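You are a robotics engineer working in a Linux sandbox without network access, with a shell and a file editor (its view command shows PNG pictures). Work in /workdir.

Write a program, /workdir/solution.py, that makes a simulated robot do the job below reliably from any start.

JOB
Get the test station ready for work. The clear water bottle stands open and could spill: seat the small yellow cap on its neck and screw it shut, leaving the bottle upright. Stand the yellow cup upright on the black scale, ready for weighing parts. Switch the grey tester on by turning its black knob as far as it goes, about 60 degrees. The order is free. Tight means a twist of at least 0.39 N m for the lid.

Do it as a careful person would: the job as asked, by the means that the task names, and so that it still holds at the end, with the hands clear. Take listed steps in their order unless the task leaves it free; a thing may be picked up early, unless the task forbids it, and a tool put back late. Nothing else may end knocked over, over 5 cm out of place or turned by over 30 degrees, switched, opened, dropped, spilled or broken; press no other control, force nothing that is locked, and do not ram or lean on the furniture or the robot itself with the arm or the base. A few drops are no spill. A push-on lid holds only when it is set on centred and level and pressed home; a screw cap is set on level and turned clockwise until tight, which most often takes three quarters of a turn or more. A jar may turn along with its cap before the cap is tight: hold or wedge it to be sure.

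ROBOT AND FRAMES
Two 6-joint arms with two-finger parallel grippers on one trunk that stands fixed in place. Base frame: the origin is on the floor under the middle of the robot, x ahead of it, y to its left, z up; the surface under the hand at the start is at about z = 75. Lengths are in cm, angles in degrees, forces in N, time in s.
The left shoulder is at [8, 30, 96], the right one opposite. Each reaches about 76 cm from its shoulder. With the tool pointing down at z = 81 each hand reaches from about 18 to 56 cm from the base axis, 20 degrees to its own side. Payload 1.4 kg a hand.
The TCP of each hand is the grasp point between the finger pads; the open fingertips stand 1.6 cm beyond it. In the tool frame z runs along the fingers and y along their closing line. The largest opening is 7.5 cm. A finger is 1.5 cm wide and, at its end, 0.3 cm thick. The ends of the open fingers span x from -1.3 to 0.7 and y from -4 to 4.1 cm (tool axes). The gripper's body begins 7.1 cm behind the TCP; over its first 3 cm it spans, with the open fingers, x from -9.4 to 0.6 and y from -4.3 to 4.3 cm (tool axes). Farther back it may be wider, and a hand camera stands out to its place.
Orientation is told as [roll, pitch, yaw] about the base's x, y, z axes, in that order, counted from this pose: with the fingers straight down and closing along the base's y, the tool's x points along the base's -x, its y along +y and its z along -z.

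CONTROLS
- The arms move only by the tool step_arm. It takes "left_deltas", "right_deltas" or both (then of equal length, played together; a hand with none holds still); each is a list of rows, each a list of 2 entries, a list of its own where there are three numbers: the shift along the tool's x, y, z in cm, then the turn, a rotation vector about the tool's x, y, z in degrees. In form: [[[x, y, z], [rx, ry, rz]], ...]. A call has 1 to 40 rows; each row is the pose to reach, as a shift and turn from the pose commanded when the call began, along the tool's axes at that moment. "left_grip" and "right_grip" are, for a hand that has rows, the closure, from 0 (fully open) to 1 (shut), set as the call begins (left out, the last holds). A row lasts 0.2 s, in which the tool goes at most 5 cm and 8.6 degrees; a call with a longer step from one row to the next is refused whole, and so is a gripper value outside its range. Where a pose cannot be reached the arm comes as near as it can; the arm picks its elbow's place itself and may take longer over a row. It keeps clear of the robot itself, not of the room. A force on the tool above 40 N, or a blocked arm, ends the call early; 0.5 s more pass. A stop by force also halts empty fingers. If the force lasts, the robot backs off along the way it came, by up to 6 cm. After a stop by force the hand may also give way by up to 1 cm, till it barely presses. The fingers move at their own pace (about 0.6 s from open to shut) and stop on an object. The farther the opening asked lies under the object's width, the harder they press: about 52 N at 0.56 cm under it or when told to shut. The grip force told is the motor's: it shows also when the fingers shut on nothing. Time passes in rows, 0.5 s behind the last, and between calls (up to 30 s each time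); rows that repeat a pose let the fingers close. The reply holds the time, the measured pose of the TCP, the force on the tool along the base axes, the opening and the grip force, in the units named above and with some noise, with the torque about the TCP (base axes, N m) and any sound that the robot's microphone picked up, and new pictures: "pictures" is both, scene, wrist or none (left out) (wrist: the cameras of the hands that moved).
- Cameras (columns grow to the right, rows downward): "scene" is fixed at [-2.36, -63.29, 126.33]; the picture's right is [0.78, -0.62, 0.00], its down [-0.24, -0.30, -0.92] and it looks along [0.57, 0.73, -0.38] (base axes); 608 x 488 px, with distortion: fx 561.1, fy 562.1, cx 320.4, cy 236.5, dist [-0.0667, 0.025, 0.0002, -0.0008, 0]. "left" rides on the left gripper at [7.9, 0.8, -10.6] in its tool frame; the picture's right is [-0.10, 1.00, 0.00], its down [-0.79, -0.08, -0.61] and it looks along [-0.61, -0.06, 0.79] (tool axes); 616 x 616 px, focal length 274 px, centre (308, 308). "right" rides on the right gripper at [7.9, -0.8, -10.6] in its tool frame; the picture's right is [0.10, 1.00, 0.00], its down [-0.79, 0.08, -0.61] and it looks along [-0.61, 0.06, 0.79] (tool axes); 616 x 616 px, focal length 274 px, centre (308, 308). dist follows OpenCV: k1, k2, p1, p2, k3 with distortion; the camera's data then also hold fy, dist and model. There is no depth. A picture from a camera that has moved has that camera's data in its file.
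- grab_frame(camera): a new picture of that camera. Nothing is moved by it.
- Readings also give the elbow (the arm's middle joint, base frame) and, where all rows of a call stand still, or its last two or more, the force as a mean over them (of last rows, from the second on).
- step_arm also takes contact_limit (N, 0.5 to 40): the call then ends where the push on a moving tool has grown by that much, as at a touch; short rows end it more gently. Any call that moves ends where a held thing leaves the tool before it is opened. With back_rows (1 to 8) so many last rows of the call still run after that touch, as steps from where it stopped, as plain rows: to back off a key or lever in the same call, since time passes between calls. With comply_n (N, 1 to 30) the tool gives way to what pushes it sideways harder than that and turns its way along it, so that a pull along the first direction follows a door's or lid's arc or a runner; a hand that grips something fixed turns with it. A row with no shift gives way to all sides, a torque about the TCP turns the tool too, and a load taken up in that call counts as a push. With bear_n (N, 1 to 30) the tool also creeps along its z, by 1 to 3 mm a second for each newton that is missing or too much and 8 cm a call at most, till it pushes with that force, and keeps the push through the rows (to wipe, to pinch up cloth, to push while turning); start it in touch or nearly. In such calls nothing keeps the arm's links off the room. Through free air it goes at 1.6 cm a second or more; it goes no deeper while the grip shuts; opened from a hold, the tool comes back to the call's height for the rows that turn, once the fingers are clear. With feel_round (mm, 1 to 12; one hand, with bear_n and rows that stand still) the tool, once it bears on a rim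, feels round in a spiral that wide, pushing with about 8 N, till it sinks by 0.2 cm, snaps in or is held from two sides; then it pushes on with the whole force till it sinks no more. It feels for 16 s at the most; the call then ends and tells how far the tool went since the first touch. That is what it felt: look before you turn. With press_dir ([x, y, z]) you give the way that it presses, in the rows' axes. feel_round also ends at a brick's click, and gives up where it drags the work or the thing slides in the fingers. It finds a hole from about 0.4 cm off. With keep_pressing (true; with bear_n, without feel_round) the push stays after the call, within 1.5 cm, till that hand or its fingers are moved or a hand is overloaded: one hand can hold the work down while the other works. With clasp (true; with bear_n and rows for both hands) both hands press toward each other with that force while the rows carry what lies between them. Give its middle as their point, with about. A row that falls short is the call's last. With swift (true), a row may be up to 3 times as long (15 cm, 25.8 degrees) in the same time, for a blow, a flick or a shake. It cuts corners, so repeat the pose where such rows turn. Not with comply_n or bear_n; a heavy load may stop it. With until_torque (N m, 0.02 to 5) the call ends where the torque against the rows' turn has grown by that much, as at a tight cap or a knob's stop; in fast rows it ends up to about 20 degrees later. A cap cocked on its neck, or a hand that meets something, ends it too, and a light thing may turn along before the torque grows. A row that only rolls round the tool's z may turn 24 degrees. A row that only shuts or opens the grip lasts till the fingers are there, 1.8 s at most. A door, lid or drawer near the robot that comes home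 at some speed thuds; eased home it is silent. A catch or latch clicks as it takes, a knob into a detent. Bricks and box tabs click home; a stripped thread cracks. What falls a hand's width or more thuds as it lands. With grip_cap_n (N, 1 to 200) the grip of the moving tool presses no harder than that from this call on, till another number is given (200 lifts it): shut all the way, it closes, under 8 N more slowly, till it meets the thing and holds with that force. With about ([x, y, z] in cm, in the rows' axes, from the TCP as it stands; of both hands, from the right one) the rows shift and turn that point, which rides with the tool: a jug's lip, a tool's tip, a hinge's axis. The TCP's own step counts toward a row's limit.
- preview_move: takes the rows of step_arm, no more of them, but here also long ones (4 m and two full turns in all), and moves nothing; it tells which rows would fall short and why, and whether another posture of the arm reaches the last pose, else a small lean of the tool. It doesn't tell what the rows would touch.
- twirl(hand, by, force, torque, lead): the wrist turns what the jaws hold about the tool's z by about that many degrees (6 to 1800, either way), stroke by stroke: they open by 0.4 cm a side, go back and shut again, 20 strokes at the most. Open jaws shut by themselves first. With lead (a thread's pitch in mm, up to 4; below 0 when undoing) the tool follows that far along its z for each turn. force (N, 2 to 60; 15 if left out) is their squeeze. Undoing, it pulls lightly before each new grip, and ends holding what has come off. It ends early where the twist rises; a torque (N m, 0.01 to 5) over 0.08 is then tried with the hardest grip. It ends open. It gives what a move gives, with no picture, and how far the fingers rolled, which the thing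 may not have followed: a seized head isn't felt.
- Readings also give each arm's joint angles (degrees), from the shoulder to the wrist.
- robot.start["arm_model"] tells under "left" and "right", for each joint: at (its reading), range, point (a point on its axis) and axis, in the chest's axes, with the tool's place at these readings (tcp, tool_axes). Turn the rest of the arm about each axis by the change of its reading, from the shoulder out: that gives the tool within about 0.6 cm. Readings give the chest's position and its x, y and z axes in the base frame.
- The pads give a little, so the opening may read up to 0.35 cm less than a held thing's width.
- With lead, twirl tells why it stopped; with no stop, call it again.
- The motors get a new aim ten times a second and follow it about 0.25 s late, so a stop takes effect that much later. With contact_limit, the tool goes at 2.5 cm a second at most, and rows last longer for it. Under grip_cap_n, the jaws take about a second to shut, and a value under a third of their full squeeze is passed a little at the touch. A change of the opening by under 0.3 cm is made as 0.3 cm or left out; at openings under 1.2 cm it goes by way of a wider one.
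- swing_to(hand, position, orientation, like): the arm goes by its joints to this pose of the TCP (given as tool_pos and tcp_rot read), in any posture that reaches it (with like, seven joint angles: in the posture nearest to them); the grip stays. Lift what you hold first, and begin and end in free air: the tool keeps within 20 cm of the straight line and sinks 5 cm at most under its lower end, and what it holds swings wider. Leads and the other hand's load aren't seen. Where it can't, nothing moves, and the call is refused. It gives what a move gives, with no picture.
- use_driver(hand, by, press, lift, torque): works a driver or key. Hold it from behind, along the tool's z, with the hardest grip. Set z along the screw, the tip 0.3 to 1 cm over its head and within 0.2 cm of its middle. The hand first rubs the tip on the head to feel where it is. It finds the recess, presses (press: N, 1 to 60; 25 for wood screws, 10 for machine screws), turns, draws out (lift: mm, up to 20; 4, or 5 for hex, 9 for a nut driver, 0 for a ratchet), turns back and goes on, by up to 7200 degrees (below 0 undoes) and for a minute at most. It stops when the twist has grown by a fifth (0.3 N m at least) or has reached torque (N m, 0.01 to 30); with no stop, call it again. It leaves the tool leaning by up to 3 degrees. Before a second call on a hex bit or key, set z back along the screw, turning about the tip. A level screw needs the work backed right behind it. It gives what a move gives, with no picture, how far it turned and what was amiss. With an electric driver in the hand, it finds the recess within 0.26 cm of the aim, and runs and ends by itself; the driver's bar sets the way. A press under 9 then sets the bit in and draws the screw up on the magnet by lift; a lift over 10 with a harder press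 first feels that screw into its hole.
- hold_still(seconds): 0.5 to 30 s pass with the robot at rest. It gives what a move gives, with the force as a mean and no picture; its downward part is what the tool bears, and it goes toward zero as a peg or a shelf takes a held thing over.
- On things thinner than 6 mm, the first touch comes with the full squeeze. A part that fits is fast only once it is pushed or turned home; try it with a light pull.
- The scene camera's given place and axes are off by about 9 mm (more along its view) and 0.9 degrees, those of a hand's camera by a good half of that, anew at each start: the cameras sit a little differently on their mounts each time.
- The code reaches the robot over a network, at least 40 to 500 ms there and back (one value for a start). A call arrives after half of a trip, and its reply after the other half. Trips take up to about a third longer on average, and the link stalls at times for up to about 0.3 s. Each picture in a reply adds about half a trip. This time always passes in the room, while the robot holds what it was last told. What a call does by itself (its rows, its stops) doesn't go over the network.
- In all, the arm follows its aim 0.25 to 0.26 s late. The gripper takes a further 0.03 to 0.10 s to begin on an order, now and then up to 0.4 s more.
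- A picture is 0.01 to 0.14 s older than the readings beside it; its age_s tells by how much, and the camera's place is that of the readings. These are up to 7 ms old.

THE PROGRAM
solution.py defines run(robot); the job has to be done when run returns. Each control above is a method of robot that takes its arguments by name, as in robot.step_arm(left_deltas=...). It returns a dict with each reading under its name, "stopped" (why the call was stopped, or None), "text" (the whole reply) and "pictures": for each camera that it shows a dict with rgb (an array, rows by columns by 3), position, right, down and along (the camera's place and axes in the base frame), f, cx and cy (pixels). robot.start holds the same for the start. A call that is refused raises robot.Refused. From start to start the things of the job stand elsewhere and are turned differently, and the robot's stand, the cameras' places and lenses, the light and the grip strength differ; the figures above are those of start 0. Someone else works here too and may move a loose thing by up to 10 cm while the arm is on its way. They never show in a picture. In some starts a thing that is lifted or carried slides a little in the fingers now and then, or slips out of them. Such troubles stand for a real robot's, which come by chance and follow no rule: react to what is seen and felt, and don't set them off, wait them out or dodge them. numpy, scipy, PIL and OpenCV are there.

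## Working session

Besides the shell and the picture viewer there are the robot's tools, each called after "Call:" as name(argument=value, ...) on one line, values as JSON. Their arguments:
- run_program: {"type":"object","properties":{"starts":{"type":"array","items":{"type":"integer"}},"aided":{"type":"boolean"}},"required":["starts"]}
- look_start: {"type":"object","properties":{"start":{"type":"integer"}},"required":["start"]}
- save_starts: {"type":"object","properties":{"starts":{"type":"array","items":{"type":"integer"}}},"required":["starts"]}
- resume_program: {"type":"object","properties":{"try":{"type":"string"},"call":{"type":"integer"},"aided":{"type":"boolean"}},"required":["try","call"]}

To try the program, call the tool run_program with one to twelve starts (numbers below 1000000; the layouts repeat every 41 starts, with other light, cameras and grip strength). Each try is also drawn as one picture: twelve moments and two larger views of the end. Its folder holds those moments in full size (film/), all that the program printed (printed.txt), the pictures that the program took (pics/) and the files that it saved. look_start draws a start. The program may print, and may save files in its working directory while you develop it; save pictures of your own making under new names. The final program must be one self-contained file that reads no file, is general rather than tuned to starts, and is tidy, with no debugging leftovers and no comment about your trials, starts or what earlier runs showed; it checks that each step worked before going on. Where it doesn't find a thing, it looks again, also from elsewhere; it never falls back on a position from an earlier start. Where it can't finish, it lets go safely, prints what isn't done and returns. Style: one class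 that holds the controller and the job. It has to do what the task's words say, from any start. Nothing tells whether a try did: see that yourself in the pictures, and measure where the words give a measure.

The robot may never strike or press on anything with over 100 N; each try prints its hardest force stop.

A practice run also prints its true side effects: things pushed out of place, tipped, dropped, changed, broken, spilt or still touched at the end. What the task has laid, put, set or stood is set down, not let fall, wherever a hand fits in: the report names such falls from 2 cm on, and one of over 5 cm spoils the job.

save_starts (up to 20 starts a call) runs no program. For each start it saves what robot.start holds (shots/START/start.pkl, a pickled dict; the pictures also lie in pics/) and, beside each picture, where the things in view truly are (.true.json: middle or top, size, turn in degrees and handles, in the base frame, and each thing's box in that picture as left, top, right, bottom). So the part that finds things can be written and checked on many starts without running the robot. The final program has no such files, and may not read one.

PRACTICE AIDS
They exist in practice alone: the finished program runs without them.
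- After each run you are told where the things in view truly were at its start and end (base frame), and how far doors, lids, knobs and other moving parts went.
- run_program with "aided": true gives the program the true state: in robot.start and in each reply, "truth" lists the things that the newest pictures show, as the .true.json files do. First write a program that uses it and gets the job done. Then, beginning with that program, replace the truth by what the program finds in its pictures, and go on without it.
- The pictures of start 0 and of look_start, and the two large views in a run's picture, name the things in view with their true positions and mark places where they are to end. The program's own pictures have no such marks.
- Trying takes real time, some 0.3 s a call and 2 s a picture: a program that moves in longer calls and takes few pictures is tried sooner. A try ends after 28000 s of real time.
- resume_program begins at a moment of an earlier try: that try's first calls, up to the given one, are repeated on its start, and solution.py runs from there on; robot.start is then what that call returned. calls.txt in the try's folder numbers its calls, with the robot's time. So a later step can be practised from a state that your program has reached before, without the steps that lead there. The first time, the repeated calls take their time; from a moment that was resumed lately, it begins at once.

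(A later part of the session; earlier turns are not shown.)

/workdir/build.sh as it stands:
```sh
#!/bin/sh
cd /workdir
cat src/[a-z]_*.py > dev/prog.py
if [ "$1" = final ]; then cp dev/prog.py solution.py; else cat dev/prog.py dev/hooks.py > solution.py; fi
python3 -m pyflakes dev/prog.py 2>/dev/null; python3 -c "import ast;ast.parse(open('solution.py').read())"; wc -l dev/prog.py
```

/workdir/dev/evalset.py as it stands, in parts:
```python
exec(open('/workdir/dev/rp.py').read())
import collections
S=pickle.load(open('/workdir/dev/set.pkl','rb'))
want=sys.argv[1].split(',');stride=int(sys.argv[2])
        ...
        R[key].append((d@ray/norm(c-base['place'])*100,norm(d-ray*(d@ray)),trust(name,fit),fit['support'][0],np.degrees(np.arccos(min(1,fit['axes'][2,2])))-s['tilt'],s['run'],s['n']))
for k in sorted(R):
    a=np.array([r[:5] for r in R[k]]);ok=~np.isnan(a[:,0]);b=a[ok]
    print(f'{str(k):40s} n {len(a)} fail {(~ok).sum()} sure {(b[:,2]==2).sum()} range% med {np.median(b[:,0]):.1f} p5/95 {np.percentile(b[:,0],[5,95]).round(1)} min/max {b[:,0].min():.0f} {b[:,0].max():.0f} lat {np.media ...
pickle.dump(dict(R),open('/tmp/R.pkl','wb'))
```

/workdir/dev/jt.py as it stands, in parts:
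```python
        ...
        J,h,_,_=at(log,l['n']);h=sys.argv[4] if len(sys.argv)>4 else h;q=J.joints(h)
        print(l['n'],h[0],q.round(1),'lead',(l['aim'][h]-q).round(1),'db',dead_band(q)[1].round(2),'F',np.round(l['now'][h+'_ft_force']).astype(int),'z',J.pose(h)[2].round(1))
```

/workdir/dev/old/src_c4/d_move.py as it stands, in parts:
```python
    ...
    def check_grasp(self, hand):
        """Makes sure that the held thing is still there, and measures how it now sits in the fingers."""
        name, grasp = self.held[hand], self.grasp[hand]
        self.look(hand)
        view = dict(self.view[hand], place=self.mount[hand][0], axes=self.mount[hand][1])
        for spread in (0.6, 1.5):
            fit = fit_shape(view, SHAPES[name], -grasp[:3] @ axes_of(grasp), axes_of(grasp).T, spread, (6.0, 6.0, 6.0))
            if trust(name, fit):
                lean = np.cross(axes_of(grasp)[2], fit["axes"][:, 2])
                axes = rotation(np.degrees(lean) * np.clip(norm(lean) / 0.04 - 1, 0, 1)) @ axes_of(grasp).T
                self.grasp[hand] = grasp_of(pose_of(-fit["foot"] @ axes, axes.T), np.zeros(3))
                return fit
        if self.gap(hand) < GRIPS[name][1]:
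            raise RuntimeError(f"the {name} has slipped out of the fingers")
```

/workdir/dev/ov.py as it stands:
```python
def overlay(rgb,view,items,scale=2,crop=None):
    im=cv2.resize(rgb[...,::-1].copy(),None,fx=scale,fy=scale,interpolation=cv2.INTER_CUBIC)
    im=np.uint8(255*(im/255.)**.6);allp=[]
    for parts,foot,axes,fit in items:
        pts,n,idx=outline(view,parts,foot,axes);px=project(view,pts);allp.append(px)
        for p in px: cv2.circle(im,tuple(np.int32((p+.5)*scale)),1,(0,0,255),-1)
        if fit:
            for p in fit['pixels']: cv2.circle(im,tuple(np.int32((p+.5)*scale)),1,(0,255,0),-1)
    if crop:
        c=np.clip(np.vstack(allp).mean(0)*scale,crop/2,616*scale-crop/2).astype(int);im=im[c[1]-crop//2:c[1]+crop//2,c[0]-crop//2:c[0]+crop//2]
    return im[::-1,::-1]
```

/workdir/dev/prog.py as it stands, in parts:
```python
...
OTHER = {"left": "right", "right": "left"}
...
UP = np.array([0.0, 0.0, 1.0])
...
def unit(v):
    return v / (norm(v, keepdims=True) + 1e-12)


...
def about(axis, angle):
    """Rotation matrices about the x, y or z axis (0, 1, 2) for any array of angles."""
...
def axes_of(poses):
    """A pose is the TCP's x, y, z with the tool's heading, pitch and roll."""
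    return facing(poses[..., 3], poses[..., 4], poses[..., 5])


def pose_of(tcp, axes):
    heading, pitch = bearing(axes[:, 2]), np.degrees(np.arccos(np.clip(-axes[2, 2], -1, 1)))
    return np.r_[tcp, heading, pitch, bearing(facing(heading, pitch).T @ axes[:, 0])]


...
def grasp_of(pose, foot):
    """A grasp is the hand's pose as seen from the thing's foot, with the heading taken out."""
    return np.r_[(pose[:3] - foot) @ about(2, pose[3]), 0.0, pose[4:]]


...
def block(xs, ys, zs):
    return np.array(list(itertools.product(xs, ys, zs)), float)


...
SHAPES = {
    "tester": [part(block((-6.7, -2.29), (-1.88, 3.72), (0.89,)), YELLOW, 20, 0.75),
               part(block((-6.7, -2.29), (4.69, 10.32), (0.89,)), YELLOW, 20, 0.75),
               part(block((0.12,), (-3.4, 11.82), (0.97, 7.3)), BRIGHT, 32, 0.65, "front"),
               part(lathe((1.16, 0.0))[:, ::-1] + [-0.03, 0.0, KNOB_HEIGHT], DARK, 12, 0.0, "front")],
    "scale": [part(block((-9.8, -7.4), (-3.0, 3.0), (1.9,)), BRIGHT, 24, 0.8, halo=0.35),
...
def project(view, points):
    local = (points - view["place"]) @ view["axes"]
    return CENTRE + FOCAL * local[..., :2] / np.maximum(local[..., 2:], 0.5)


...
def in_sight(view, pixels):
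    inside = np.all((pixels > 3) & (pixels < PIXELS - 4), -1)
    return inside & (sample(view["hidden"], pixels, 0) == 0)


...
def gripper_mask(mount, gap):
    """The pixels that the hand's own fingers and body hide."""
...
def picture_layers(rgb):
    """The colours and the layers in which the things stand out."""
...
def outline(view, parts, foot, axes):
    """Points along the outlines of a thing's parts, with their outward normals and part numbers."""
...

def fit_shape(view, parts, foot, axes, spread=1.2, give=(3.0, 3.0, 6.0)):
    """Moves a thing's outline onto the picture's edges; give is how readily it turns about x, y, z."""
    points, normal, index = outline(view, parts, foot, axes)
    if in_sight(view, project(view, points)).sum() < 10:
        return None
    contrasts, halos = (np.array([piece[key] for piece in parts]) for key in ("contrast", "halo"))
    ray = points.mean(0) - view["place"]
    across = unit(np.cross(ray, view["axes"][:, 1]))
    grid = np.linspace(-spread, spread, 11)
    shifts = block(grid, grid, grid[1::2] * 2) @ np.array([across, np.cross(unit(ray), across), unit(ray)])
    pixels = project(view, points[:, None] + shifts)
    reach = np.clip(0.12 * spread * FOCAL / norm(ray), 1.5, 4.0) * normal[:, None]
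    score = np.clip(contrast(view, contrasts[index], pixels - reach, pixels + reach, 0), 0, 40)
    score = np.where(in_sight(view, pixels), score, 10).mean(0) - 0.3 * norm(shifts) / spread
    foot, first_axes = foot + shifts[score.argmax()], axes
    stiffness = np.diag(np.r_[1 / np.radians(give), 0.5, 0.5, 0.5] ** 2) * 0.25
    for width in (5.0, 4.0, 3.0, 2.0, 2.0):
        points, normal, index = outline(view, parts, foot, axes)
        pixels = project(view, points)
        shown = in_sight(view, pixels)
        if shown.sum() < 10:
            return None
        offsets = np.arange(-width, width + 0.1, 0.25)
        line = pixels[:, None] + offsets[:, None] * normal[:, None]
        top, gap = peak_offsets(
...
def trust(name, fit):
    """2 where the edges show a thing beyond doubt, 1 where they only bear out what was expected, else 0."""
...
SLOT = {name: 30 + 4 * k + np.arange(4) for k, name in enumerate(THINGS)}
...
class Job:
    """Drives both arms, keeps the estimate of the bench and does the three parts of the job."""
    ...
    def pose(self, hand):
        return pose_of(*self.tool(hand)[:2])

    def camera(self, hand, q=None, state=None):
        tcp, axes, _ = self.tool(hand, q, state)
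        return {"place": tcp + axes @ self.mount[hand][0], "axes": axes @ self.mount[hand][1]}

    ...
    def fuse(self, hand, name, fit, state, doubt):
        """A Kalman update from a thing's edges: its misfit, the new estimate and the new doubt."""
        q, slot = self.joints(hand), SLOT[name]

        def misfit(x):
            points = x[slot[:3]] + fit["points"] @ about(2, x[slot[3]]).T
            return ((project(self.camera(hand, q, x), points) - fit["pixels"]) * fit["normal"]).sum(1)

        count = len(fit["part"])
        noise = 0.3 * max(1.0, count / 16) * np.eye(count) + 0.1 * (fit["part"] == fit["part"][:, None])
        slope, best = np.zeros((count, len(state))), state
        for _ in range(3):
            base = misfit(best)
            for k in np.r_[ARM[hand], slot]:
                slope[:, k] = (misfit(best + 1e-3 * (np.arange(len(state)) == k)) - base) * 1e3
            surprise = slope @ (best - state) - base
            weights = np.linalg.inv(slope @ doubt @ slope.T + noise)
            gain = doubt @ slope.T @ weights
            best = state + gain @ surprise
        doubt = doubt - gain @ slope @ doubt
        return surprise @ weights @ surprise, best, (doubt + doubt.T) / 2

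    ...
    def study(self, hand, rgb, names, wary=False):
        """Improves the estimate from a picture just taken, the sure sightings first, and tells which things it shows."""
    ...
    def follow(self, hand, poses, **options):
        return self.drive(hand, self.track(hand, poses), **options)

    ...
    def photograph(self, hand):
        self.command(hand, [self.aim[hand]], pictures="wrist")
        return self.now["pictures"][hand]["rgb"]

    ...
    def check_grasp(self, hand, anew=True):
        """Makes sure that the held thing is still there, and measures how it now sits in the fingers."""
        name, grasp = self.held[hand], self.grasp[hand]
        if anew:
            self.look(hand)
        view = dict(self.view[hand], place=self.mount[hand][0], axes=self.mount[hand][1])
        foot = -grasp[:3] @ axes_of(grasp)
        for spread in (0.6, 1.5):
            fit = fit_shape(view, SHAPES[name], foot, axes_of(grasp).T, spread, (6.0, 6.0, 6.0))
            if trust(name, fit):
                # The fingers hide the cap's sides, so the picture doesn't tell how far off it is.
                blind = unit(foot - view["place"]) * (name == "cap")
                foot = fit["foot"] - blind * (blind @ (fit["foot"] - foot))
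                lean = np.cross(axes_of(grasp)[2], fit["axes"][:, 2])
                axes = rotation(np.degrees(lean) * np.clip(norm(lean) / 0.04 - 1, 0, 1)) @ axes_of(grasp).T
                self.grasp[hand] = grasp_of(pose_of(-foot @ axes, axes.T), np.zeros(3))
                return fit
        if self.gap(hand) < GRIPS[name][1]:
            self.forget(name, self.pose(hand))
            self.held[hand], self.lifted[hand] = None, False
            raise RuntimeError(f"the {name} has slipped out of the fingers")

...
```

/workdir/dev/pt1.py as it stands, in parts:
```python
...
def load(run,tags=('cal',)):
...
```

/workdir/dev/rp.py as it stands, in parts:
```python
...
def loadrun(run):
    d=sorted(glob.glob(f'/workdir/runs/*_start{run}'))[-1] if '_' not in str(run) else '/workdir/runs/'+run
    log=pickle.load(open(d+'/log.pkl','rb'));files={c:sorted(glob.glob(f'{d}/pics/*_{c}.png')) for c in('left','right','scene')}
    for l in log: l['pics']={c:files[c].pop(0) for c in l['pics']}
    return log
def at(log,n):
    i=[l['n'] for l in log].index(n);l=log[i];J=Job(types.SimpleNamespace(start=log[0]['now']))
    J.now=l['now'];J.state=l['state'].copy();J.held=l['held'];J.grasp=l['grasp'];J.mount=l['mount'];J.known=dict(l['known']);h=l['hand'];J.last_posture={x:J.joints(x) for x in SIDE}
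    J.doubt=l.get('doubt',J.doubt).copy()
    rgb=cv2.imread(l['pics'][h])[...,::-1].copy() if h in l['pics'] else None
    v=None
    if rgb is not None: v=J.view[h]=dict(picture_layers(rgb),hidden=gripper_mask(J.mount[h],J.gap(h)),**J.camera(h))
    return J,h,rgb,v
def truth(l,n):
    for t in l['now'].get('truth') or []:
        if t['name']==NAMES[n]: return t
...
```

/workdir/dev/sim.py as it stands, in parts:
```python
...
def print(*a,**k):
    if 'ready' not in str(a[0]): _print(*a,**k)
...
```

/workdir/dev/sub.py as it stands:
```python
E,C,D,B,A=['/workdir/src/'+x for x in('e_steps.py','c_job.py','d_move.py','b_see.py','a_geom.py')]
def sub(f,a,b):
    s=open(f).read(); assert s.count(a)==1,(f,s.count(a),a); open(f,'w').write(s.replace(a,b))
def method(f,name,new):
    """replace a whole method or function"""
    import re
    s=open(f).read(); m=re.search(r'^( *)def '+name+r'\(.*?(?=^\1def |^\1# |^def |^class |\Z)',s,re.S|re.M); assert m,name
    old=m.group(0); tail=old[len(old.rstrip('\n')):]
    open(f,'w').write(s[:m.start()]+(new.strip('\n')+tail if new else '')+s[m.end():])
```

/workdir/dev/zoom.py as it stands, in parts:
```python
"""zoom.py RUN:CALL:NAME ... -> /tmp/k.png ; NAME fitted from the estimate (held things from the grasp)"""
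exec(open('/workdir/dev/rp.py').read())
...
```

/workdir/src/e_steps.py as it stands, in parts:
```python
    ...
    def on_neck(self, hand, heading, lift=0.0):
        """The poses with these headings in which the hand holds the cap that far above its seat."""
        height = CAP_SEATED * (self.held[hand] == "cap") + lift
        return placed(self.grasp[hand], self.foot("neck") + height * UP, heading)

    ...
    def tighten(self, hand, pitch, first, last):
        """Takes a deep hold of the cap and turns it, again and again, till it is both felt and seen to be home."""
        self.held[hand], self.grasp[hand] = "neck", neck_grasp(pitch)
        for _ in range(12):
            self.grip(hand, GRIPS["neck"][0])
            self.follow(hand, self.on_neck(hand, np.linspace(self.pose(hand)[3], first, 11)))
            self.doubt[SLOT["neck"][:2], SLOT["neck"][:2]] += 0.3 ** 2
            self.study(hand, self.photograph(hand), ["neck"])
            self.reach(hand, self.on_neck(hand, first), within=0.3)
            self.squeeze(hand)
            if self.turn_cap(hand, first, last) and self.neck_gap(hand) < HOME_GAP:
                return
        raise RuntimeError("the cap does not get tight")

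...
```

```bash
cd /workdir && cat > /tmp/e3.py <<'EOF'
exec(open('/workdir/dev/sub.py').read())
sub(B,'''def fit_shape(view, parts, foot, axes, spread=1.2, give=(3.0, 3.0, 6.0)):
    """Moves a thing's outline onto the picture's edges; give is how readily it turns about x, y, z."""''',
'''def fit_shape(view, parts, foot, axes, spread=1.2, give=(3.0, 3.0, 6.0), ranged=True):
    """Moves a thing's outline onto the picture's edges; give is how readily it turns about x, y, z.

    Unless it is ranged, the thing stays as far from the camera as it is.
    """''')
sub(B,'''block(grid, grid, grid[1::2] * 2) @''','''block(grid, grid, grid[1::2] * 2 * ranged) @''')
sub(B,'''    for width in (5.0, 4.0, 3.0, 2.0, 2.0):''','''    stiffness[3:, 3:] += 1e4 * np.outer(unit(ray), unit(ray)) * (not ranged)
    for width in (5.0, 4.0, 3.0, 2.0, 2.0):''')
sub(D,'''            fit = fit_shape(view, SHAPES[name], foot, axes_of(grasp).T, spread, (6.0, 6.0, 6.0))
            if trust(name, fit):
                # The fingers hide the cap's sides, so the picture doesn't tell how far off it is.
                blind = unit(foot - view["place"]) * (name == "cap")
                foot = fit["foot"] - blind * (blind @ (fit["foot"] - foot))
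                lean''','''            # The fingers hide the cap's sides, so the picture doesn't tell how far off it is.
            fit = fit_shape(view, SHAPES[name], foot, axes_of(grasp).T, spread, (6.0, 6.0, 6.0), name != "cap")
            if trust(name, fit):
                lean''')
sub(D,'grasp_of(pose_of(-foot @ axes, axes.T), np.zeros(3))','grasp_of(pose_of(-fit["foot"] @ axes, axes.T), np.zeros(3))')
sub(C,'''            weights = np.linalg.inv(slope @ doubt @ slope.T + noise)''','''            size = slope[:, slot[:3]] @ sight * size_doubt
            weights = np.linalg.inv(slope @ doubt @ slope.T + noise + np.outer(size, size))''')
sub(C,'''        slope, best = np.zeros((count, len(state))), state
''','''        # The ends of the ring lie in shade, most of all under the cap, so its width says little about its range.
        size_doubt = (0.12 if self.cap_seated else 0.02) * (name == "neck")
        sight = fit["foot"] + fit["points"].mean(0) - self.camera(hand)["place"]
        slope, best = np.zeros((count, len(state))), state
''')
sub(E,'''            self.follow(hand, self.on_neck(hand, np.linspace(self.pose(hand)[3], first, 11)))
            self.doubt[SLOT["neck"][:2], SLOT["neck"][:2]] += 0.3 ** 2
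            self.study(hand, self.photograph(hand), ["neck"])
''','''            self.doubt[SLOT["neck"][:2], SLOT["neck"][:2]] += 0.3 ** 2
            self.study(hand, self.photograph(hand), ["neck"])
            self.follow(hand, self.on_neck(hand, np.linspace(self.pose(hand)[3], first, 11)))
            self.study(hand, self.photograph(hand), ["neck"])
''')
EOF
python3 /tmp/e3.py && ./build.sh && cat > /tmp/v2.py <<'EOF'
def mk(k,ranged,off=0):
    def f(v,name,foot,axes,held):
        c=v['colour'];v['layers']=(c[...,:2].min(2)-k*c[...,2],)+v['layers'][1:]
        if not held: return None
        return fit_shape(v,SHAPES[name],foot+off*unit(foot-v['place']),axes,0.6,(6.,6.,6.),ranged)
    return f
VARIANTS={'k1.0 free':mk(1.0,True),'k1.0 fix':mk(1.0,False),'k1.1 fix':mk(1.1,False),'k1.2 fix':mk(1.2,False),'k1.4 fix':mk(1.4,False),'k1.0 fix+':mk(1.0,False,.4),'k1.1 fix+':mk(1.1,False,.4),'k1.2 fix+':mk(1.2,False,.4)}
EOF
sed -i 's/^for k in sorted(R):/for k in sorted(R):\n    if all(np.isnan(r[0]) for r in R[k]): continue/' dev/evalset.py; export OMP_NUM_THREADS=1; python3 dev/evalset.py cap 1 /tmp/v2.py
```

```text
1433 dev/prog.py
('cap', 'held', 'k1.0 fix')              n 215 fail 53 sure 107 range% med 0.1 p5/95 [-0.1  0.1] min/max -0 0 lat 0.19 0.47 sup 0.938 tilt [1.3 3.4 4.7]
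('cap', 'held', 'k1.0 fix+')             n 215 fail 44 sure 130 range% med 2.9 p5/95 [2.7 3.1] min/max 3 3 lat 0.16 0.41 sup 0.940 tilt [0.4 2.1 6.4]
('cap', 'held', 'k1.0 free')             n 215 fail 33 sure 128 range% med 2.8 p5/95 [-0.7  7.4] min/max -10 12 lat 0.18 0.52 sup 0.935 tilt [0.7 2.8 6.3]
('cap', 'held', 'k1.1 fix')              n 215 fail 22 sure 135 range% med 0.1 p5/95 [-0.1  0.1] min/max -0 0 lat 0.19 0.45 sup 0.947 tilt [1.2 3.4 5.9]
('cap', 'held', 'k1.1 fix+')             n 215 fail 20 sure 160 range% med 2.9 p5/95 [2.7 3.1] min/max 3 3 lat 0.18 0.44 sup 0.955 tilt [0.4 2.  6.6]
('cap', 'held', 'k1.2 fix')              n 215 fail 25 sure 147 range% med 0.1 p5/95 [-0.1  0.1] min/max -0 0 lat 0.18 0.45 sup 0.963 tilt [1.2 3.6 6.5]
('cap', 'held', 'k1.2 fix+')             n 215 fail 24 sure 160 range% med 2.9 p5/95 [2.7 3.1] min/max 3 3 lat 0.17 0.44 sup 0.973 tilt [0.4 2.2 6.7]
('cap', 'held', 'k1.4 fix')              n 215 fail 24 sure 131 range% med 0.1 p5/95 [-0.1  0.1] min/max -0 0 lat 0.19 0.47 sup 0.954 tilt [1.3 3.9 7.2]
```

```bash
cd /workdir && cat > dev/showset.py <<'EOF'
exec(open('/workdir/dev/rp.py').read())
S=pickle.load(open('/workdir/dev/set.pkl','rb'));R=pickle.load(open('/tmp/R.pkl','rb'))
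exec(open(sys.argv[1]).read());key=eval(sys.argv[2]);cond=eval('lambda r:'+sys.argv[3])
bad=[r[5:] for r in R[key] if cond(r)];print(bad)
bad=bad[::max(1,len(bad)//12)][:12];ims=[]
for run,n in bad:
    s=[s for s in S if (s['run'],s['n'],s['name'])==(run,n,key[0])][0];name=key[0]
    rgb=cv2.imread(s['file'])[...,::-1].copy();v=dict(picture_layers(rgb),hidden=gripper_mask(s['mount'],s['gap']),**s['cam'])
    f=VARIANTS[key[2]](v,name,s['foot'],s['axes'],s['held'])
    exp=project(v,outline(v,SHAPES[name],s['foot'],s['axes'])[0]);c=exp.mean(0);half=max(45,np.ptp(exp,axis=0).max()*.7);Z=160/half
    M=np.array([[Z,0,160-Z*c[0]],[0,Z,160-Z*c[1]]]);im=cv2.warpAffine(rgb,M,(320,320),flags=cv2.INTER_CUBIC)
    if f:
        for x in project(v,outline(v,SHAPES[name],f['foot'],f['axes'])[0]): cv2.circle(im,tuple(np.int32(M@np.r_[x,1])),1,(0,255,255) if in_sight(v,x[None])[0] else (0,0,255),-1)
        for x in f['pixels']: cv2.circle(im,tuple(np.int32(M@np.r_[x,1])),2,(255,0,0),-1)
    cv2.putText(im,f"{run[-3:]}:{n} t{s['tilt']} "+(f"{f['support'][0]:.2f} {f['shown'][0]:.2f}" if f else ''),(4,14),0,0.5,(255,0,0));ims.append(im)
k=min(4,len(ims));ims+=[0*ims[0]]*(-len(ims)%k)
cv2.imwrite('/tmp/k.png',np.vstack([np.hstack(ims[i:i+k]) for i in range(0,len(ims),k)])[...,::-1])
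EOF
export OMP_NUM_THREADS=1; python3 dev/showset.py /tmp/v2.py "('cap','held','k1.1 fix+')" "np.isnan(r[0]) or r[4]>4"
```

```text
[('027_start205', 97), ('027_start231', 133), ('027_start235', 82), ('027_start235', 135), ('031_start256', 82), ('031_start256', 115), ('031_start272', 117), ('031_start272', 126), ('031_start272', 134), ('031_start272', 144), ('031_start276', 75), ('031_start280', 48), ('033_start250', 107), ('033_start255', 109), ('033_start260', 71), ('033_start275', 103), ('033_start280', 78), ('033_start284', 81), ('033_start284', 85), ('033_start284', 90), ('033_start284', 99)]
```

View /tmp/k.png

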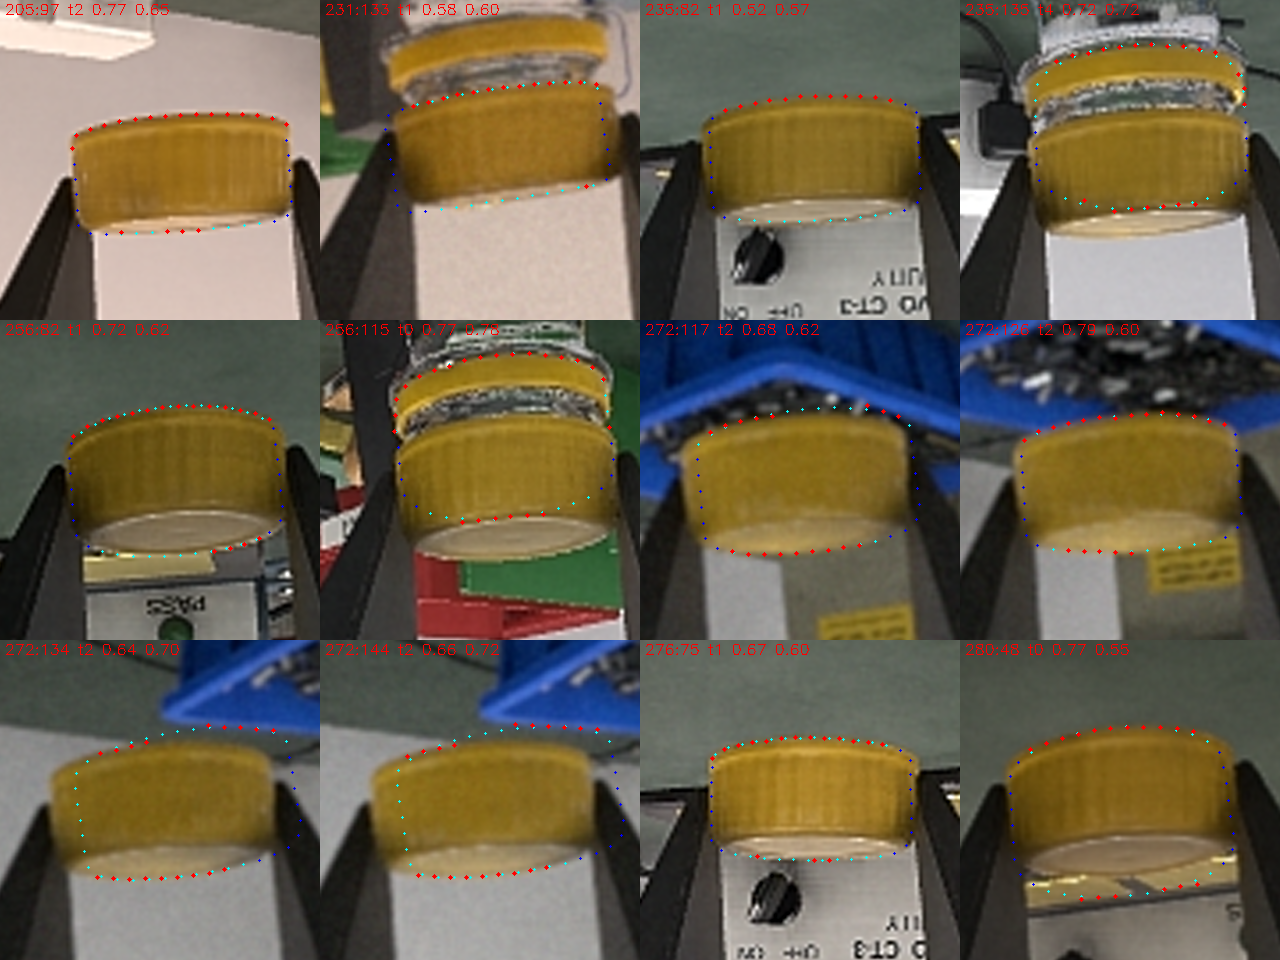

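```bash
cd /workdir && grep -n "!!\|EVENT\|^==" runs/033_start279/log.txt | cut -c1-100 | tr '\n' ';' ; echo; awk '/== fetch_cap/{f=1} f' runs/033_start279/log.txt | grep -v "route\|TEXT" | sed 's/miss \(\[[^]]*\]\) \[[^]]*\]/\1/; s/  */ /g' | cut -c1-170 | sed -n 14,105p
```

```text
27:== switch_on;35:== push_knob left 1 [-22. 65. -85.] 0.2;44:!! drive the left arm was stopped: stopped in row 9 (left hand): the force on the tool passed its;47:== switch_on;53:== weigh_cup;58:== take right cup [0.08 -3.48 9.98 0.  68.08 5.07] 52.041912184955535;76:== put_down right [0.  1.  2.  3.  4.  5.  6.  8.5 14. 22.5];96:== let_go right;100:== close_bottle;101:== fetch_cap;104:== take right cap [-0.65 0.  1.78 0.  42.  0. ] 33.32238543744963;132:== take left bottle [0. 0. 11. 0. 85. 0.] -85.03460130002917;147:== seat_cap right 101.43196235124185 36.43196235124185;177:!! seat_cap the cap does not sink on the neck;179:== let_go left;185:== close_bottle;192:== take left bottle [0. 0. 11. 0. 85. 0.] -84.88474165180193;207:== seat_cap right 101.61369313343927 36.61369313343927;237:!! seat_cap the cap does not sink on the neck;239:== let_go left;245:== close_bottle;252:== take left bottle [0. 0. 11. 0. 85. 0.] -84.81183557368354;268:== seat_cap right 101.36638765965647 36.36638765965647;293:== tighten right 42.07875615419373 101.36638765965647 36.36638765965647;338:== let_go right;341:== let_go left;344:EVENT cap moved [34.9 -11.7 96.1] -> [35. -12.5 96. ] tilt 0 calls 213 218;347:== search cup;355:== weigh_cup;
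76 look r cap[0.18 0.06] tester[0.13 -0.15] | tester:0.7:7 tester:0.7:14 cap:1.0:17 cap:1.0:20
77 166s go r [44.5 13.7 76.7 33.1 41.7 -0.2] [-0.18 0.03 0.02] F [-2 -2 2] Tz -0.02 0.02 gap 4.78 
78 167s go r [44.5 13.7 76.7 33.2 41.7 -0.1] [-0.18 -0. -0.06] F [-2 -2 3] Tz -0.01 0.02 gap 4.76 
79 168s go r [44.5 13.8 76.7 33.7 42.1 0.5] [-0.1 0.03 -0.08] F [-1 1 3] Tz -0.08 0.02 gap 4.76 
80 170s grip r 0.0 -> 3.07 21.0
81 173s go r [44.8 13.8 80.9 33.5 42.4 0.4] [0.15 0.01 -0.02] F [-1 2 -2] Tz -0.05 -0.02 gap 3.07 
82 look r tester[0.15 -0.15] | tester:0.7:7 tester:0.7:14
 true cap [45.0, 14.1, 79.8] -90.0 0 
82 grasp cap sup [1.] [0.55] centre [0.18 -0.01 1.39] was [0.23 -0.02 1.3 ] true [0.45 0.09 1.12] turn [0.2 0.5 -0.1]
 plan the bottle is not within reach 3.4 
 right 42.1 -85.0 101.4 36.4
83 177s go r [44.8 13.7 95.6 33.7 41.9 0.3] [0.05 -0.1 -0.34] F [-7 -8 -4] Tz -0.02 -0.01 gap 3.07 
84 181s go r [35. -8.6 108. 82.4 41.9 5.8] [-0.01 0.05 0.03] F [-3 1 -4] Tz -0.03 0.0 gap 3.07 
85 183s go r [35.2 -12.7 101.3 101.8 41.9 0.6] [-0.31 -0.03 -0.11] F [0 1 1] Tz -0.05 0.02 gap 3.07 
86 look r neck[0.01 -0.05] | neck:1.0:5 neck:1.0:9
 true cap [35.1, -12.0, 100.5] -22.0 0 
== take left bottle [0. 0. 11. 0. 85. 0.] -85.03460130002917
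87 185s grip l 7.5 -> 7.46 0.0
88 192s go l [34.5 -0.1 89. -84.9 84.8 -0. ] [0.11 0.01 0.03] F [-1 3 2] Tz 0.03 -0.05 gap 7.46 
89 look l bottle[0.02 -0.06] | bottle:0.0:12 bottle:0.0:13
 true cap [35.1, -12.0, 100.5] -22.0 0 
90 look r neck[0.02 -0.06] | neck:1.0:5 neck:1.0:5
 true cap [35.1, -12.0, 100.5] -22.0 0 
91 197s go l [34.7 -3.6 86.6 -84.8 85.1 0.2] [0.01 -0. -0.07] F [-1 1 2] Tz -0.05 -0.04 gap 7.46 
92 look l | bottle:0.0:17 bottle:0.0:21 bottle:0.0:32 bottle:0.0:40
 true cap [35.1, -12.0, 100.4] -22.0 0 
93 look r neck[0.02 -0.06] | neck:1.0:4 neck:1.0:4
 true cap [35.1, -12.0, 100.4] -22.0 0 
94 203s go l [35.5 -12. 86. -85.1 85.3 0.5] [0.07 0.08 -0.01] F [0 3 3] Tz -0.01 -0.02 gap 7.46 
95 204s grip l 0.0 -> 5.93 35.9
== seat_cap right 101.43196235124185 36.43196235124185
96 205s go r [35.4 -12.7 101.4 101.7 42.1 0.5] [-0.16 -0. -0.07] F [-4 0 -2] Tz -0.08 -0.01 gap 3.07 
97 206s go r [35.7 -12.7 101.3 101.1 42.2 -0.3] [0.22 0.07 -0.06] F [0 0 0] Tz -0.02 0.03 gap 3.07 
98 208s go r [35.6 -12.8 101.3 101.5 42.4 0.3] [0.02 -0.01 -0.04] F [-2 1 -2] Tz -0.05 0.04 gap 3.07 
99 look r neck[-0.03 0.04] | neck:1.0:11 neck:1.0:11
 true cap [35.4, -12.3, 100.1] -22.0 0 
 true bottle [35.5, -12.0, 85.7] 145.0 0 
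99 grasp cap sup [1.] [0.57] centre [0.1 0.02 1.55] was [0.24 -0. 1.3 ] true [0.5 0.08 1.33] turn [-0.1 0.2 -0.1]
100 210s go r [35.5 -12.5 99.2 101.6 42.2 0.5] [-0.1 0.11 0.07] F [3 -2 1] Tz 0.02 0.01 gap 3.07 
101 211s go r [35.6 -12.7 99.1 101.3 41.8 -0.1] [-0.05 -0.06 -0.14] F [0 0 -1] Tz -0.02 0.02 gap 3.07 
102 look r neck[-0.06 0.13] | neck:1.0:7 neck:1.0:8
 true cap [35.5, -12.2, 97.8] -22.0 0 
 true bottle [35.5, -12.0, 85.7] 145.0 0 
102 grasp cap sup [1.] [0.57] centre [0.11 0.02 1.53] was [0.25 0. 1.3 ] true [0.41 -0.01 1.3 ] turn [-0.3 0.3 -0.1]
103 214s go r [35.7 -12.5 99.3 101.2 42.2 -0.2] [0.07 0.03 0.17] F [-3 -2 -2] Tz 0.04 0.06 gap 3.07 
104 215s go r [35.6 -12.4 99.1 101.3 41.8 0. ] [-0.04 0.11 -0.1 ] F [4 0 2] Tz 0.01 0.02 gap 3.07 
105 look r neck[-0.09 0.29] | neck:1.0:8 neck:1.0:9
 true cap [35.5, -12.0, 97.8] -22.0 0 
 true bottle [35.5, -12.1, 85.7] 145.0 0 
105 grasp cap sup [1.] [0.57] centre [0.12 0.02 1.52] was [0.25 -0. 1.3 ] true [0.48 -0.01 1.27] turn [-0.3 0.4 -0.1]
106 217s go r [35.6 -12.5 98.2 101.4 41.8 0.2] [0.01 -0.04 -0.06] F [1 0 2] Tz -0.01 0.01 gap 3.07 
107 219s go r [35.6 -12.5 98.2 101.3 42.6 -0.2] [0.04 -0.02 0.48] F [1 0 5] Tz 0.04 0.04 gap 3.07 
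108 221s go r [35.5 -12.4 98.2 101. 42.6 -0.3] [0.19 0.26 1.19] F [-3 0 6] Tz 0.08 0.02 gap 3.07 
109 neck_gap 0.1s 1.2 
110 226s go r [35.5 -12.3 98.2 101.1 43.4 -0. ] [0.15 0.33 1.2 ] F [3 -2 6] Tz 0.03 0.01 gap 3.07 
111 neck_gap 0.1s 1.28 
112 233s go r [35.3 -12.2 98.2 101.9 43.9 0.7] [-0.05 0.49 1.23] F [3 -1 5] Tz 0.01 -0.06 gap 3.07 
113 neck_gap 0.0s 1.36 
114 241s go r [34.9 -12.3 98.2 102. 43.8 1.2] [-0.41 0.4 1.22] F [3 -1 7] Tz 0.02 -0.03 gap 3.07 
115 neck_gap 0.1s 1.36 
!! seat_cap the cap does not sink on the neck
116 244s go r [35.4 -12.8 101.3 102. 42.3 0.8] [-0.12 -0.08 -0.16] F [-4 1 -4] Tz -0.05 0.01 gap 3.07 
== let_go left
117 245s grip l 7.5 -> 7.49 0.1
118 248s go l [34.5 -3.7 86.3 -85.1 84.6 -1. ] [-0.22 -0.01 -0.29] F [1 -2 -2] Tz 0.06 -0.01 gap 7.49 
119 look r bottle[0.05 0.13] | bottle:0.0:3 bottle:0.0:7
 true cap [35.2, -12.2, 100.0] -22.0 0 
119 grasp cap sup [1.] [0.57] centre [0.14 0.02 1.48] was [0.25 0.01 1.3 ] true [0.45 0.09 1.21] turn [-0.4 1.1 0.2]
== close_bottle
 plan the bottle is not within reach 3.4 
 right 42.1 -84.9 101.6 36.6
120 257s go l [30.1 38. 103.9 15.1 24.9 -0. ] [0.06 -0.01 -0.06] F [-1 -1 -2] Tz -0.06 -0.01 gap 7.49 
121 look r neck[0.05 0.1 ] | neck:1.0:6 neck:1.0:8
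 true cap [35.3, -12.2, 100.0] -22.0 0 
== take left bottle [0. 0. 11. 0. 85. 0.] -84.88474165180193
122 258s grip l 7.5 -> 7.49 0.0
123 265s go l [34.5 0.1 88.9 -84.6 84.9 0.1] [0.13 -0. -0.05] F [-2 1 2] Tz 0.03 -0.04 gap 7.49 
124 look l bottle[0.06 0.05] | bottle:0.0:9 bottle:0.0:11
 true cap [35.3, -12.2, 100.0] -22.0 0 
125 look r neck[0.06 0.04] | neck:1.0:4 neck:1.0:6
 true cap [35.3, -12.2, 100.0] -22.0 0 
126 270s go l [34.7 -3.4 86.6 -84.8 84.9 -0.2] [0. 0.05 -0.02] F [-1 2 4] Tz -0.04 0.0 gap 7.49 
127 look l bottle[0.06 0.02] | bottle:0.0:10 bottle:0.0:11
 true cap [35.3, -12.2, 100.0] -22.0 0 
128 look r neck[0.07 0.01] | neck:1.0:3 neck:1.0:4
 true cap [35.3, -12.2, 100.0] -22.0 0 
129 276s go l [35.6 -12. 85.9 -85. 85.1 0.1] [0.11 0.01 -0.04] F [-2 3 3] Tz -0.05 0.01 gap 7.49 
130 277s grip l 0.0 -> 5.93 35.1
== seat_cap right 101.61369313343927 36.61369313343927
131 278s go r [35.4 -12.7 101.3 102. 42.3 0.7] [-0.16 -0.02 -0.15] F [-5 0 -2] Tz -0.06 -0.02 gap 3.07 
132 279s go r [35.7 -12.6 101.3 101.5 42.4 -0. ] [0.06 0.02 -0.07] F [-3 0 -2] Tz -0.01 0.02 gap 3.07 
133 look r neck[0.13 0.01] | neck:1.0:15 neck:1.0:15
```

```bash
cd /workdir && export OMP_NUM_THREADS=1; cat > dev/seat.py <<'EOF'
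"""seat.py RUN from to: truth of cap and bottle and crops of the wrist pictures"""
exec(open('/workdir/dev/rp.py').read())
log=loadrun(sys.argv[1]);ims=[]
for l in log:
    if int(sys.argv[2])<=l['n']<=int(sys.argv[3]) and l['pics'] and l['held'][l['hand']] in('cap','neck'):
        J,h,rgb,v=at(log,l['n']);c,b=truth(l,'cap'),truth(l,'bottle')
        print(l['n'],'cap',c and (c['centre'],c.get('tilt'),c['yaw']),'bottle',b and (b['centre'],b.get('tilt')),'pose',J.pose(h).round(1),'F',l['now'][h+'_ft_force'])
        p=project(v,J.foot('neck')+21*UP);Z=2.6;M=np.array([[Z,0,160-Z*p[0]],[0,Z,160-Z*p[1]]]);im=cv2.warpAffine(rgb,M,(320,320),flags=cv2.INTER_CUBIC)[::-1,::-1].copy()
        cv2.putText(im,str(l['n']),(4,14),0,0.5,(255,0,0));ims.append(im)
ims=ims[-12:];k=min(4,len(ims));ims+=[0*ims[0]]*(-len(ims)%k)
cv2.imwrite('/tmp/k.png',np.vstack([np.hstack(ims[i:i+k]) for i in range(0,len(ims),k)])[...,::-1])
EOF
python3 dev/seat.py 033_start279 139 185;  python3 dev/seat.py 033_start279 105 150 | head -8
```

```text
139 cap ([35.6, -12.3, 97.8], 1, -22.0) bottle ([35.5, -12.1, 85.7], 1) pose [ 35.7 -12.7  99.1 101.5  42.1   0.2] F [2.4, 0.5, -0.2]
144 cap ([35.5, -12.0, 96.9], 0, -22.0) bottle ([35.5, -12.1, 85.7], 1) pose [ 35.7 -12.5  98.1 101.2  42.5  -0.5] F [-1.1, -1.0, 6.6]
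146 cap ([35.5, -11.9, 97.0], 1, -23.0) bottle ([35.5, -12.1, 85.7], 0) pose [ 35.6 -12.4  98.2 101.   43.3  -0.1] F [2.7, -0.3, 5.0]
148 cap ([35.4, -11.7, 97.0], 1, -22.0) bottle ([35.5, -12.1, 85.7], 0) pose [ 35.5 -12.2  98.2 101.8  43.8   0.2] F [3.1, 0.0, 5.4]
150 cap ([34.9, -11.7, 97.0], 2, -23.0) bottle ([35.5, -12.1, 85.7], 0) pose [ 35.1 -12.3  98.2 102.3  44.2   1.5] F [1.8, -0.7, 5.3]
154 cap ([35.3, -12.1, 100.0], 1, -22.0) bottle ([35.5, -12.1, 85.6], 0) pose [ 35.5 -12.6 101.2 102.1  42.2   0.6] F [-3.1, -1.3, -1.2]
156 cap ([35.4, -12.1, 100.0], 1, -22.0) bottle ([35.5, -12.1, 85.6], 0) pose [ 35.6 -12.5 101.1 101.9  42.5   0.4] F [-2.4, -0.5, -1.7]
160 cap ([35.4, -12.1, 100.0], 1, -22.0) bottle ([35.5, -12.1, 85.6], 0) pose [ 35.6 -12.5 101.2 101.8  42.3   0.3] F [-2.3, 0.7, -1.2]
164 cap ([35.4, -12.1, 100.0], 1, -22.0) bottle ([35.5, -12.1, 85.6], 0) pose [ 35.6 -12.5 101.2 101.8  42.2   0.3] F [-2.0, 0.3, -1.3]
169 cap ([35.4, -12.1, 100.3], 1, -22.0) bottle ([35.6, -12.1, 85.7], 0) pose [ 35.7 -12.7 101.5 101.9  42.5   0.9] F [-0.7, 0.1, -1.7]
171 cap ([35.6, -12.4, 97.9], 1, -22.0) bottle ([35.6, -12.1, 85.7], 0) pose [ 35.9 -13.   99.1 101.2  42.2  -0. ] F [2.0, 1.0, 0.7]
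173 cap ([35.8, -12.3, 97.9], 1, -23.0) bottle ([35.6, -12.1, 85.7], 0) pose [ 36.  -12.8  99.1 101.2  42.1  -0.2] F [0.8, -1.2, 0.6]
179 cap ([35.5, -12.1, 96.3], 0, -23.0) bottle ([35.5, -12.2, 85.7], 0) pose [ 35.8 -12.7  97.5 101.7  42.1   0.5] F [-2.3, -0.5, 3.0]
181 cap ([35.6, -12.1, 96.2], 0, -88.0) bottle ([35.5, -12.1, 85.7], 0) pose [ 35.3 -12.4  97.5  35.8  42.6  -0.1] F [2.4, -0.4, 2.8]
184 cap ([35.6, -12.2, 96.2], 0, -88.0) bottle ([35.5, -12.2, 85.7], 0) pose [ 35.6 -12.6  96.1 101.8  42.3   0.7] F [-3.6, -0.1, -0.4]
105 cap ([35.5, -12.0, 97.8], 0, -22.0) bottle ([35.5, -12.1, 85.7], 0) pose [ 35.6 -12.4  99.1 101.3  41.8   0. ] F [1.0, -0.3, 1.3]
109 cap ([35.4, -11.9, 97.0], 1, -22.0) bottle ([35.5, -12.0, 85.7], 0) pose [ 35.5 -12.4  98.2 101.   42.6  -0.3] F [-3.2, -1.4, 5.8]
111 cap ([35.4, -11.8, 97.0], 1, -22.0) bottle ([35.4, -12.0, 85.7], 0) pose [ 35.5 -12.3  98.2 101.1  43.4  -0. ] F [2.7, -0.3, 5.8]
113 cap ([35.2, -11.6, 97.0], 2, -22.0) bottle ([35.4, -12.0, 85.7], 0) pose [ 35.3 -12.2  98.2 101.9  43.9   0.7] F [4.1, -1.1, 6.0]
115 cap ([34.8, -11.7, 97.0], 1, -22.0) bottle ([35.4, -12.0, 85.7], 0) pose [ 34.9 -12.3  98.2 102.1  43.8   1.2] F [3.3, -0.4, 5.2]
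119 cap ([35.2, -12.2, 100.0], 0, -22.0) bottle ([35.4, -12.0, 85.6], 0) pose [ 35.5 -12.8 101.2 102.   42.3   0.7] F [-1.4, 0.2, -0.8]
121 cap ([35.3, -12.2, 100.0], 0, -22.0) bottle ([35.4, -12.0, 85.6], 0) pose [ 35.4 -12.6 101.2 101.6  42.7   0.2] F [-1.9, 0.6, -0.3]
125 cap ([35.3, -12.2, 100.0], 0, -22.0) bottle ([35.4, -12.0, 85.6], 0) pose [ 35.4 -12.6 101.2 101.6  42.5   0.2] F [-0.8, -0.2, -1.4]
```

View /tmp/k.png

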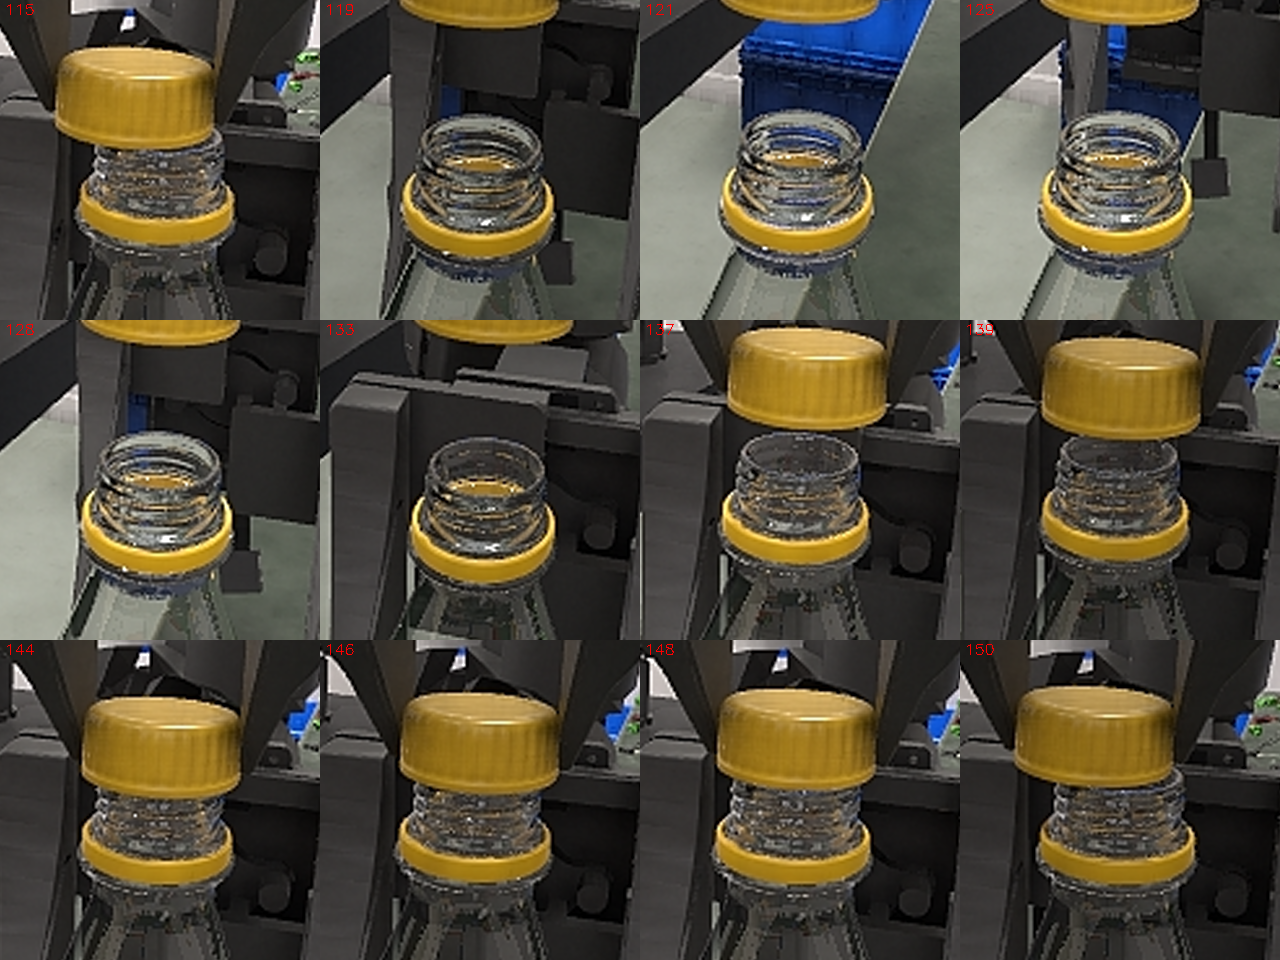

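```bash
cd /workdir && export OMP_NUM_THREADS=1; cat > dev/seatstat.py <<'EOF'
import sys,glob,pickle,os,types
exec(open('/workdir/dev/rp.py').read())
for d in sorted(glob.glob('/workdir/runs/0*_start*')):
    if int(os.path.basename(d)[:3])<int(sys.argv[1]) or not os.path.exists(d+'/log.pkl'): continue
    log=pickle.load(open(d+'/log.pkl','rb'));out=[];done=False
    for l in log[1:]:
        h=l['hand'];c,b=truth(l,'cap'),truth(l,'bottle')
        if l['held'][h]=='cap' and l['held'][OTHER[h]]=='bottle' and c and b and l['pics'] and c['centre'][2]<99:
            J=Job(types.SimpleNamespace(start=log[0]['now']));J.now=l['now'];J.state=l['state'];p=J.pose(h)
            o=(np.array(c['centre'])-b['centre'])@about(2,p[3]);z=c['centre'][2]
            g=l['grasp'][h];e=(p[:3]-about(2,p[3])@g[:3]-J.foot('neck'))@about(2,p[3])
            if z>97.5: pre=f"p{g[4]:.0f} air({o[0]:.1f},{o[1]:.1f},{z:.1f}|{e[0]:.2f},{e[1]:.2f},{e[2]+75.65:.1f})t{c.get('tilt')}";done=False
            elif not done:
                if pre: out.append(pre);pre=''
                out.append(f"[{o[0]:.1f},{o[1]:.1f}]{'IN' if z<96.6 else ''}");done=z<96.6
    if out: print(os.path.basename(d)[:3],d[-3:],*out)
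EOF
python3 dev/seatstat.py 21
```

```text
Traceback (most recent call last):
  File "/workdir/dev/seatstat.py", line 14, in <module>
    if pre: out.append(pre);pre=''
       ^^^
NameError: name 'pre' is not defined
```

```bash
cd /workdir && export OMP_NUM_THREADS=1; sed -i "s/out=\[\];done=False/out=[];done=False;pre=''/" dev/seatstat.py; python3 dev/seatstat.py 21
```

```text
023 205 [-9.8,4.9]IN p50 air(-0.7,0.3,98.0|0.27,0.05,98.1)t0 [0.0,0.0]IN
023 221 [3.5,18.2]IN p42 air(-0.0,-0.1,98.1|-0.24,-0.51,98.2)t0 [1.6,-0.7]
023 231 [2.9,13.6]IN p41 air(0.1,0.0,97.9|-0.09,0.18,98.1)t1 [0.0,0.0]IN
023 233 [4.9,19.5]IN p47 air(-0.5,-0.0,98.1|-0.47,-0.56,98.1)t1 [0.0,0.0]IN
026 205 p51 air(0.3,-0.0,98.0|0.66,0.50,98.5)t3 [0.4,-0.0] [-0.3,0.0] [-0.0,-0.1]IN
027 205 p53 air(-0.3,-0.1,97.7|-0.12,-0.03,97.8)t5 [0.0,0.1]IN
027 231 p52 air(0.2,-0.2,97.7|0.01,-0.06,98.0)t2 [0.6,-0.2] [0.6,-0.2] [0.3,0.2] [0.1,0.1]IN
027 234 p42 air(-0.2,0.1,98.0|0.07,0.11,98.1)t0 [-0.1,-0.1]IN
027 235 p49 air(-0.2,0.1,97.9|-0.11,0.08,98.1)t1 [0.1,0.1] [0.2,0.0] [0.0,0.0]IN
031 256 p43 air(-0.3,-0.1,98.1|-0.07,-0.12,98.1)t1 [-0.3,-0.1] [-0.1,-0.2] [-0.1,-0.0] [-0.1,-0.0]IN
031 263 p42 air(-0.4,-0.0,98.1|-0.08,0.05,98.1)t0 [0.0,0.0]IN
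031 267 p51 air(-0.1,0.1,97.9|-0.09,0.06,98.1)t3 [0.0,-0.1]IN
031 270 p42 air(-0.4,-0.1,98.0|-0.05,0.07,98.1)t1 [-0.3,-0.1] [-0.2,-0.1]IN
031 272 p49 air(-0.3,0.1,98.0|-0.02,0.06,98.1)t2 [-0.1,-0.0]IN
031 276 p49 air(0.1,-0.1,97.9|0.06,0.00,98.1)t1 [0.0,0.0]IN
031 279 p42 air(-0.2,0.0,97.9|-0.06,0.08,98.1)t0 [0.0,0.0]IN
031 280 p42 air(-0.1,-0.0,97.8|-0.05,0.00,98.0)t1 [0.0,0.0]IN
033 250 p48 air(0.1,0.2,97.9|0.00,0.01,98.1)t1 [0.0,0.0]IN
033 255 p42 air(-0.4,-0.1,98.2|-0.06,0.02,98.0)t0 [-0.3,-0.3] [-0.2,-0.2] [-0.1,0.0] [0.0,0.1]IN
033 260 p49 air(0.2,0.4,98.2|-0.03,0.00,98.1)t8 [0.2,0.2] [0.1,0.3] [-0.1,0.3]IN
033 272 p52 air(-0.2,0.1,97.8|-0.02,0.00,98.0)t0 [-0.1,-0.0]IN
033 275 p42 air(0.1,0.1,98.0|0.05,-0.00,98.1)t1 [-0.1,0.1]IN
033 279 p42 air(0.1,-0.0,97.8|0.10,0.00,98.0)t0 [0.1,0.1] [0.2,-0.0] [0.4,0.1] [0.4,0.5] p42 air(-0.2,-0.1,97.8|-0.05,0.03,98.1)t1 [0.1,-0.0] [0.2,-0.0] [0.4,0.0] [0.5,0.5] p42 air(-0.2,-0.2,97.9|-0.05,-0.04,98.1)t1 [0.1,-0.0]IN
033 280 p42 air(-0.3,0.0,98.1|-0.06,0.04,98.1)t1 [0.0,0.0]IN
033 284 p42 air(-0.1,-0.1,98.0|0.04,-0.03,98.0)t0 [0.1,0.1] [0.0,0.0]IN
```

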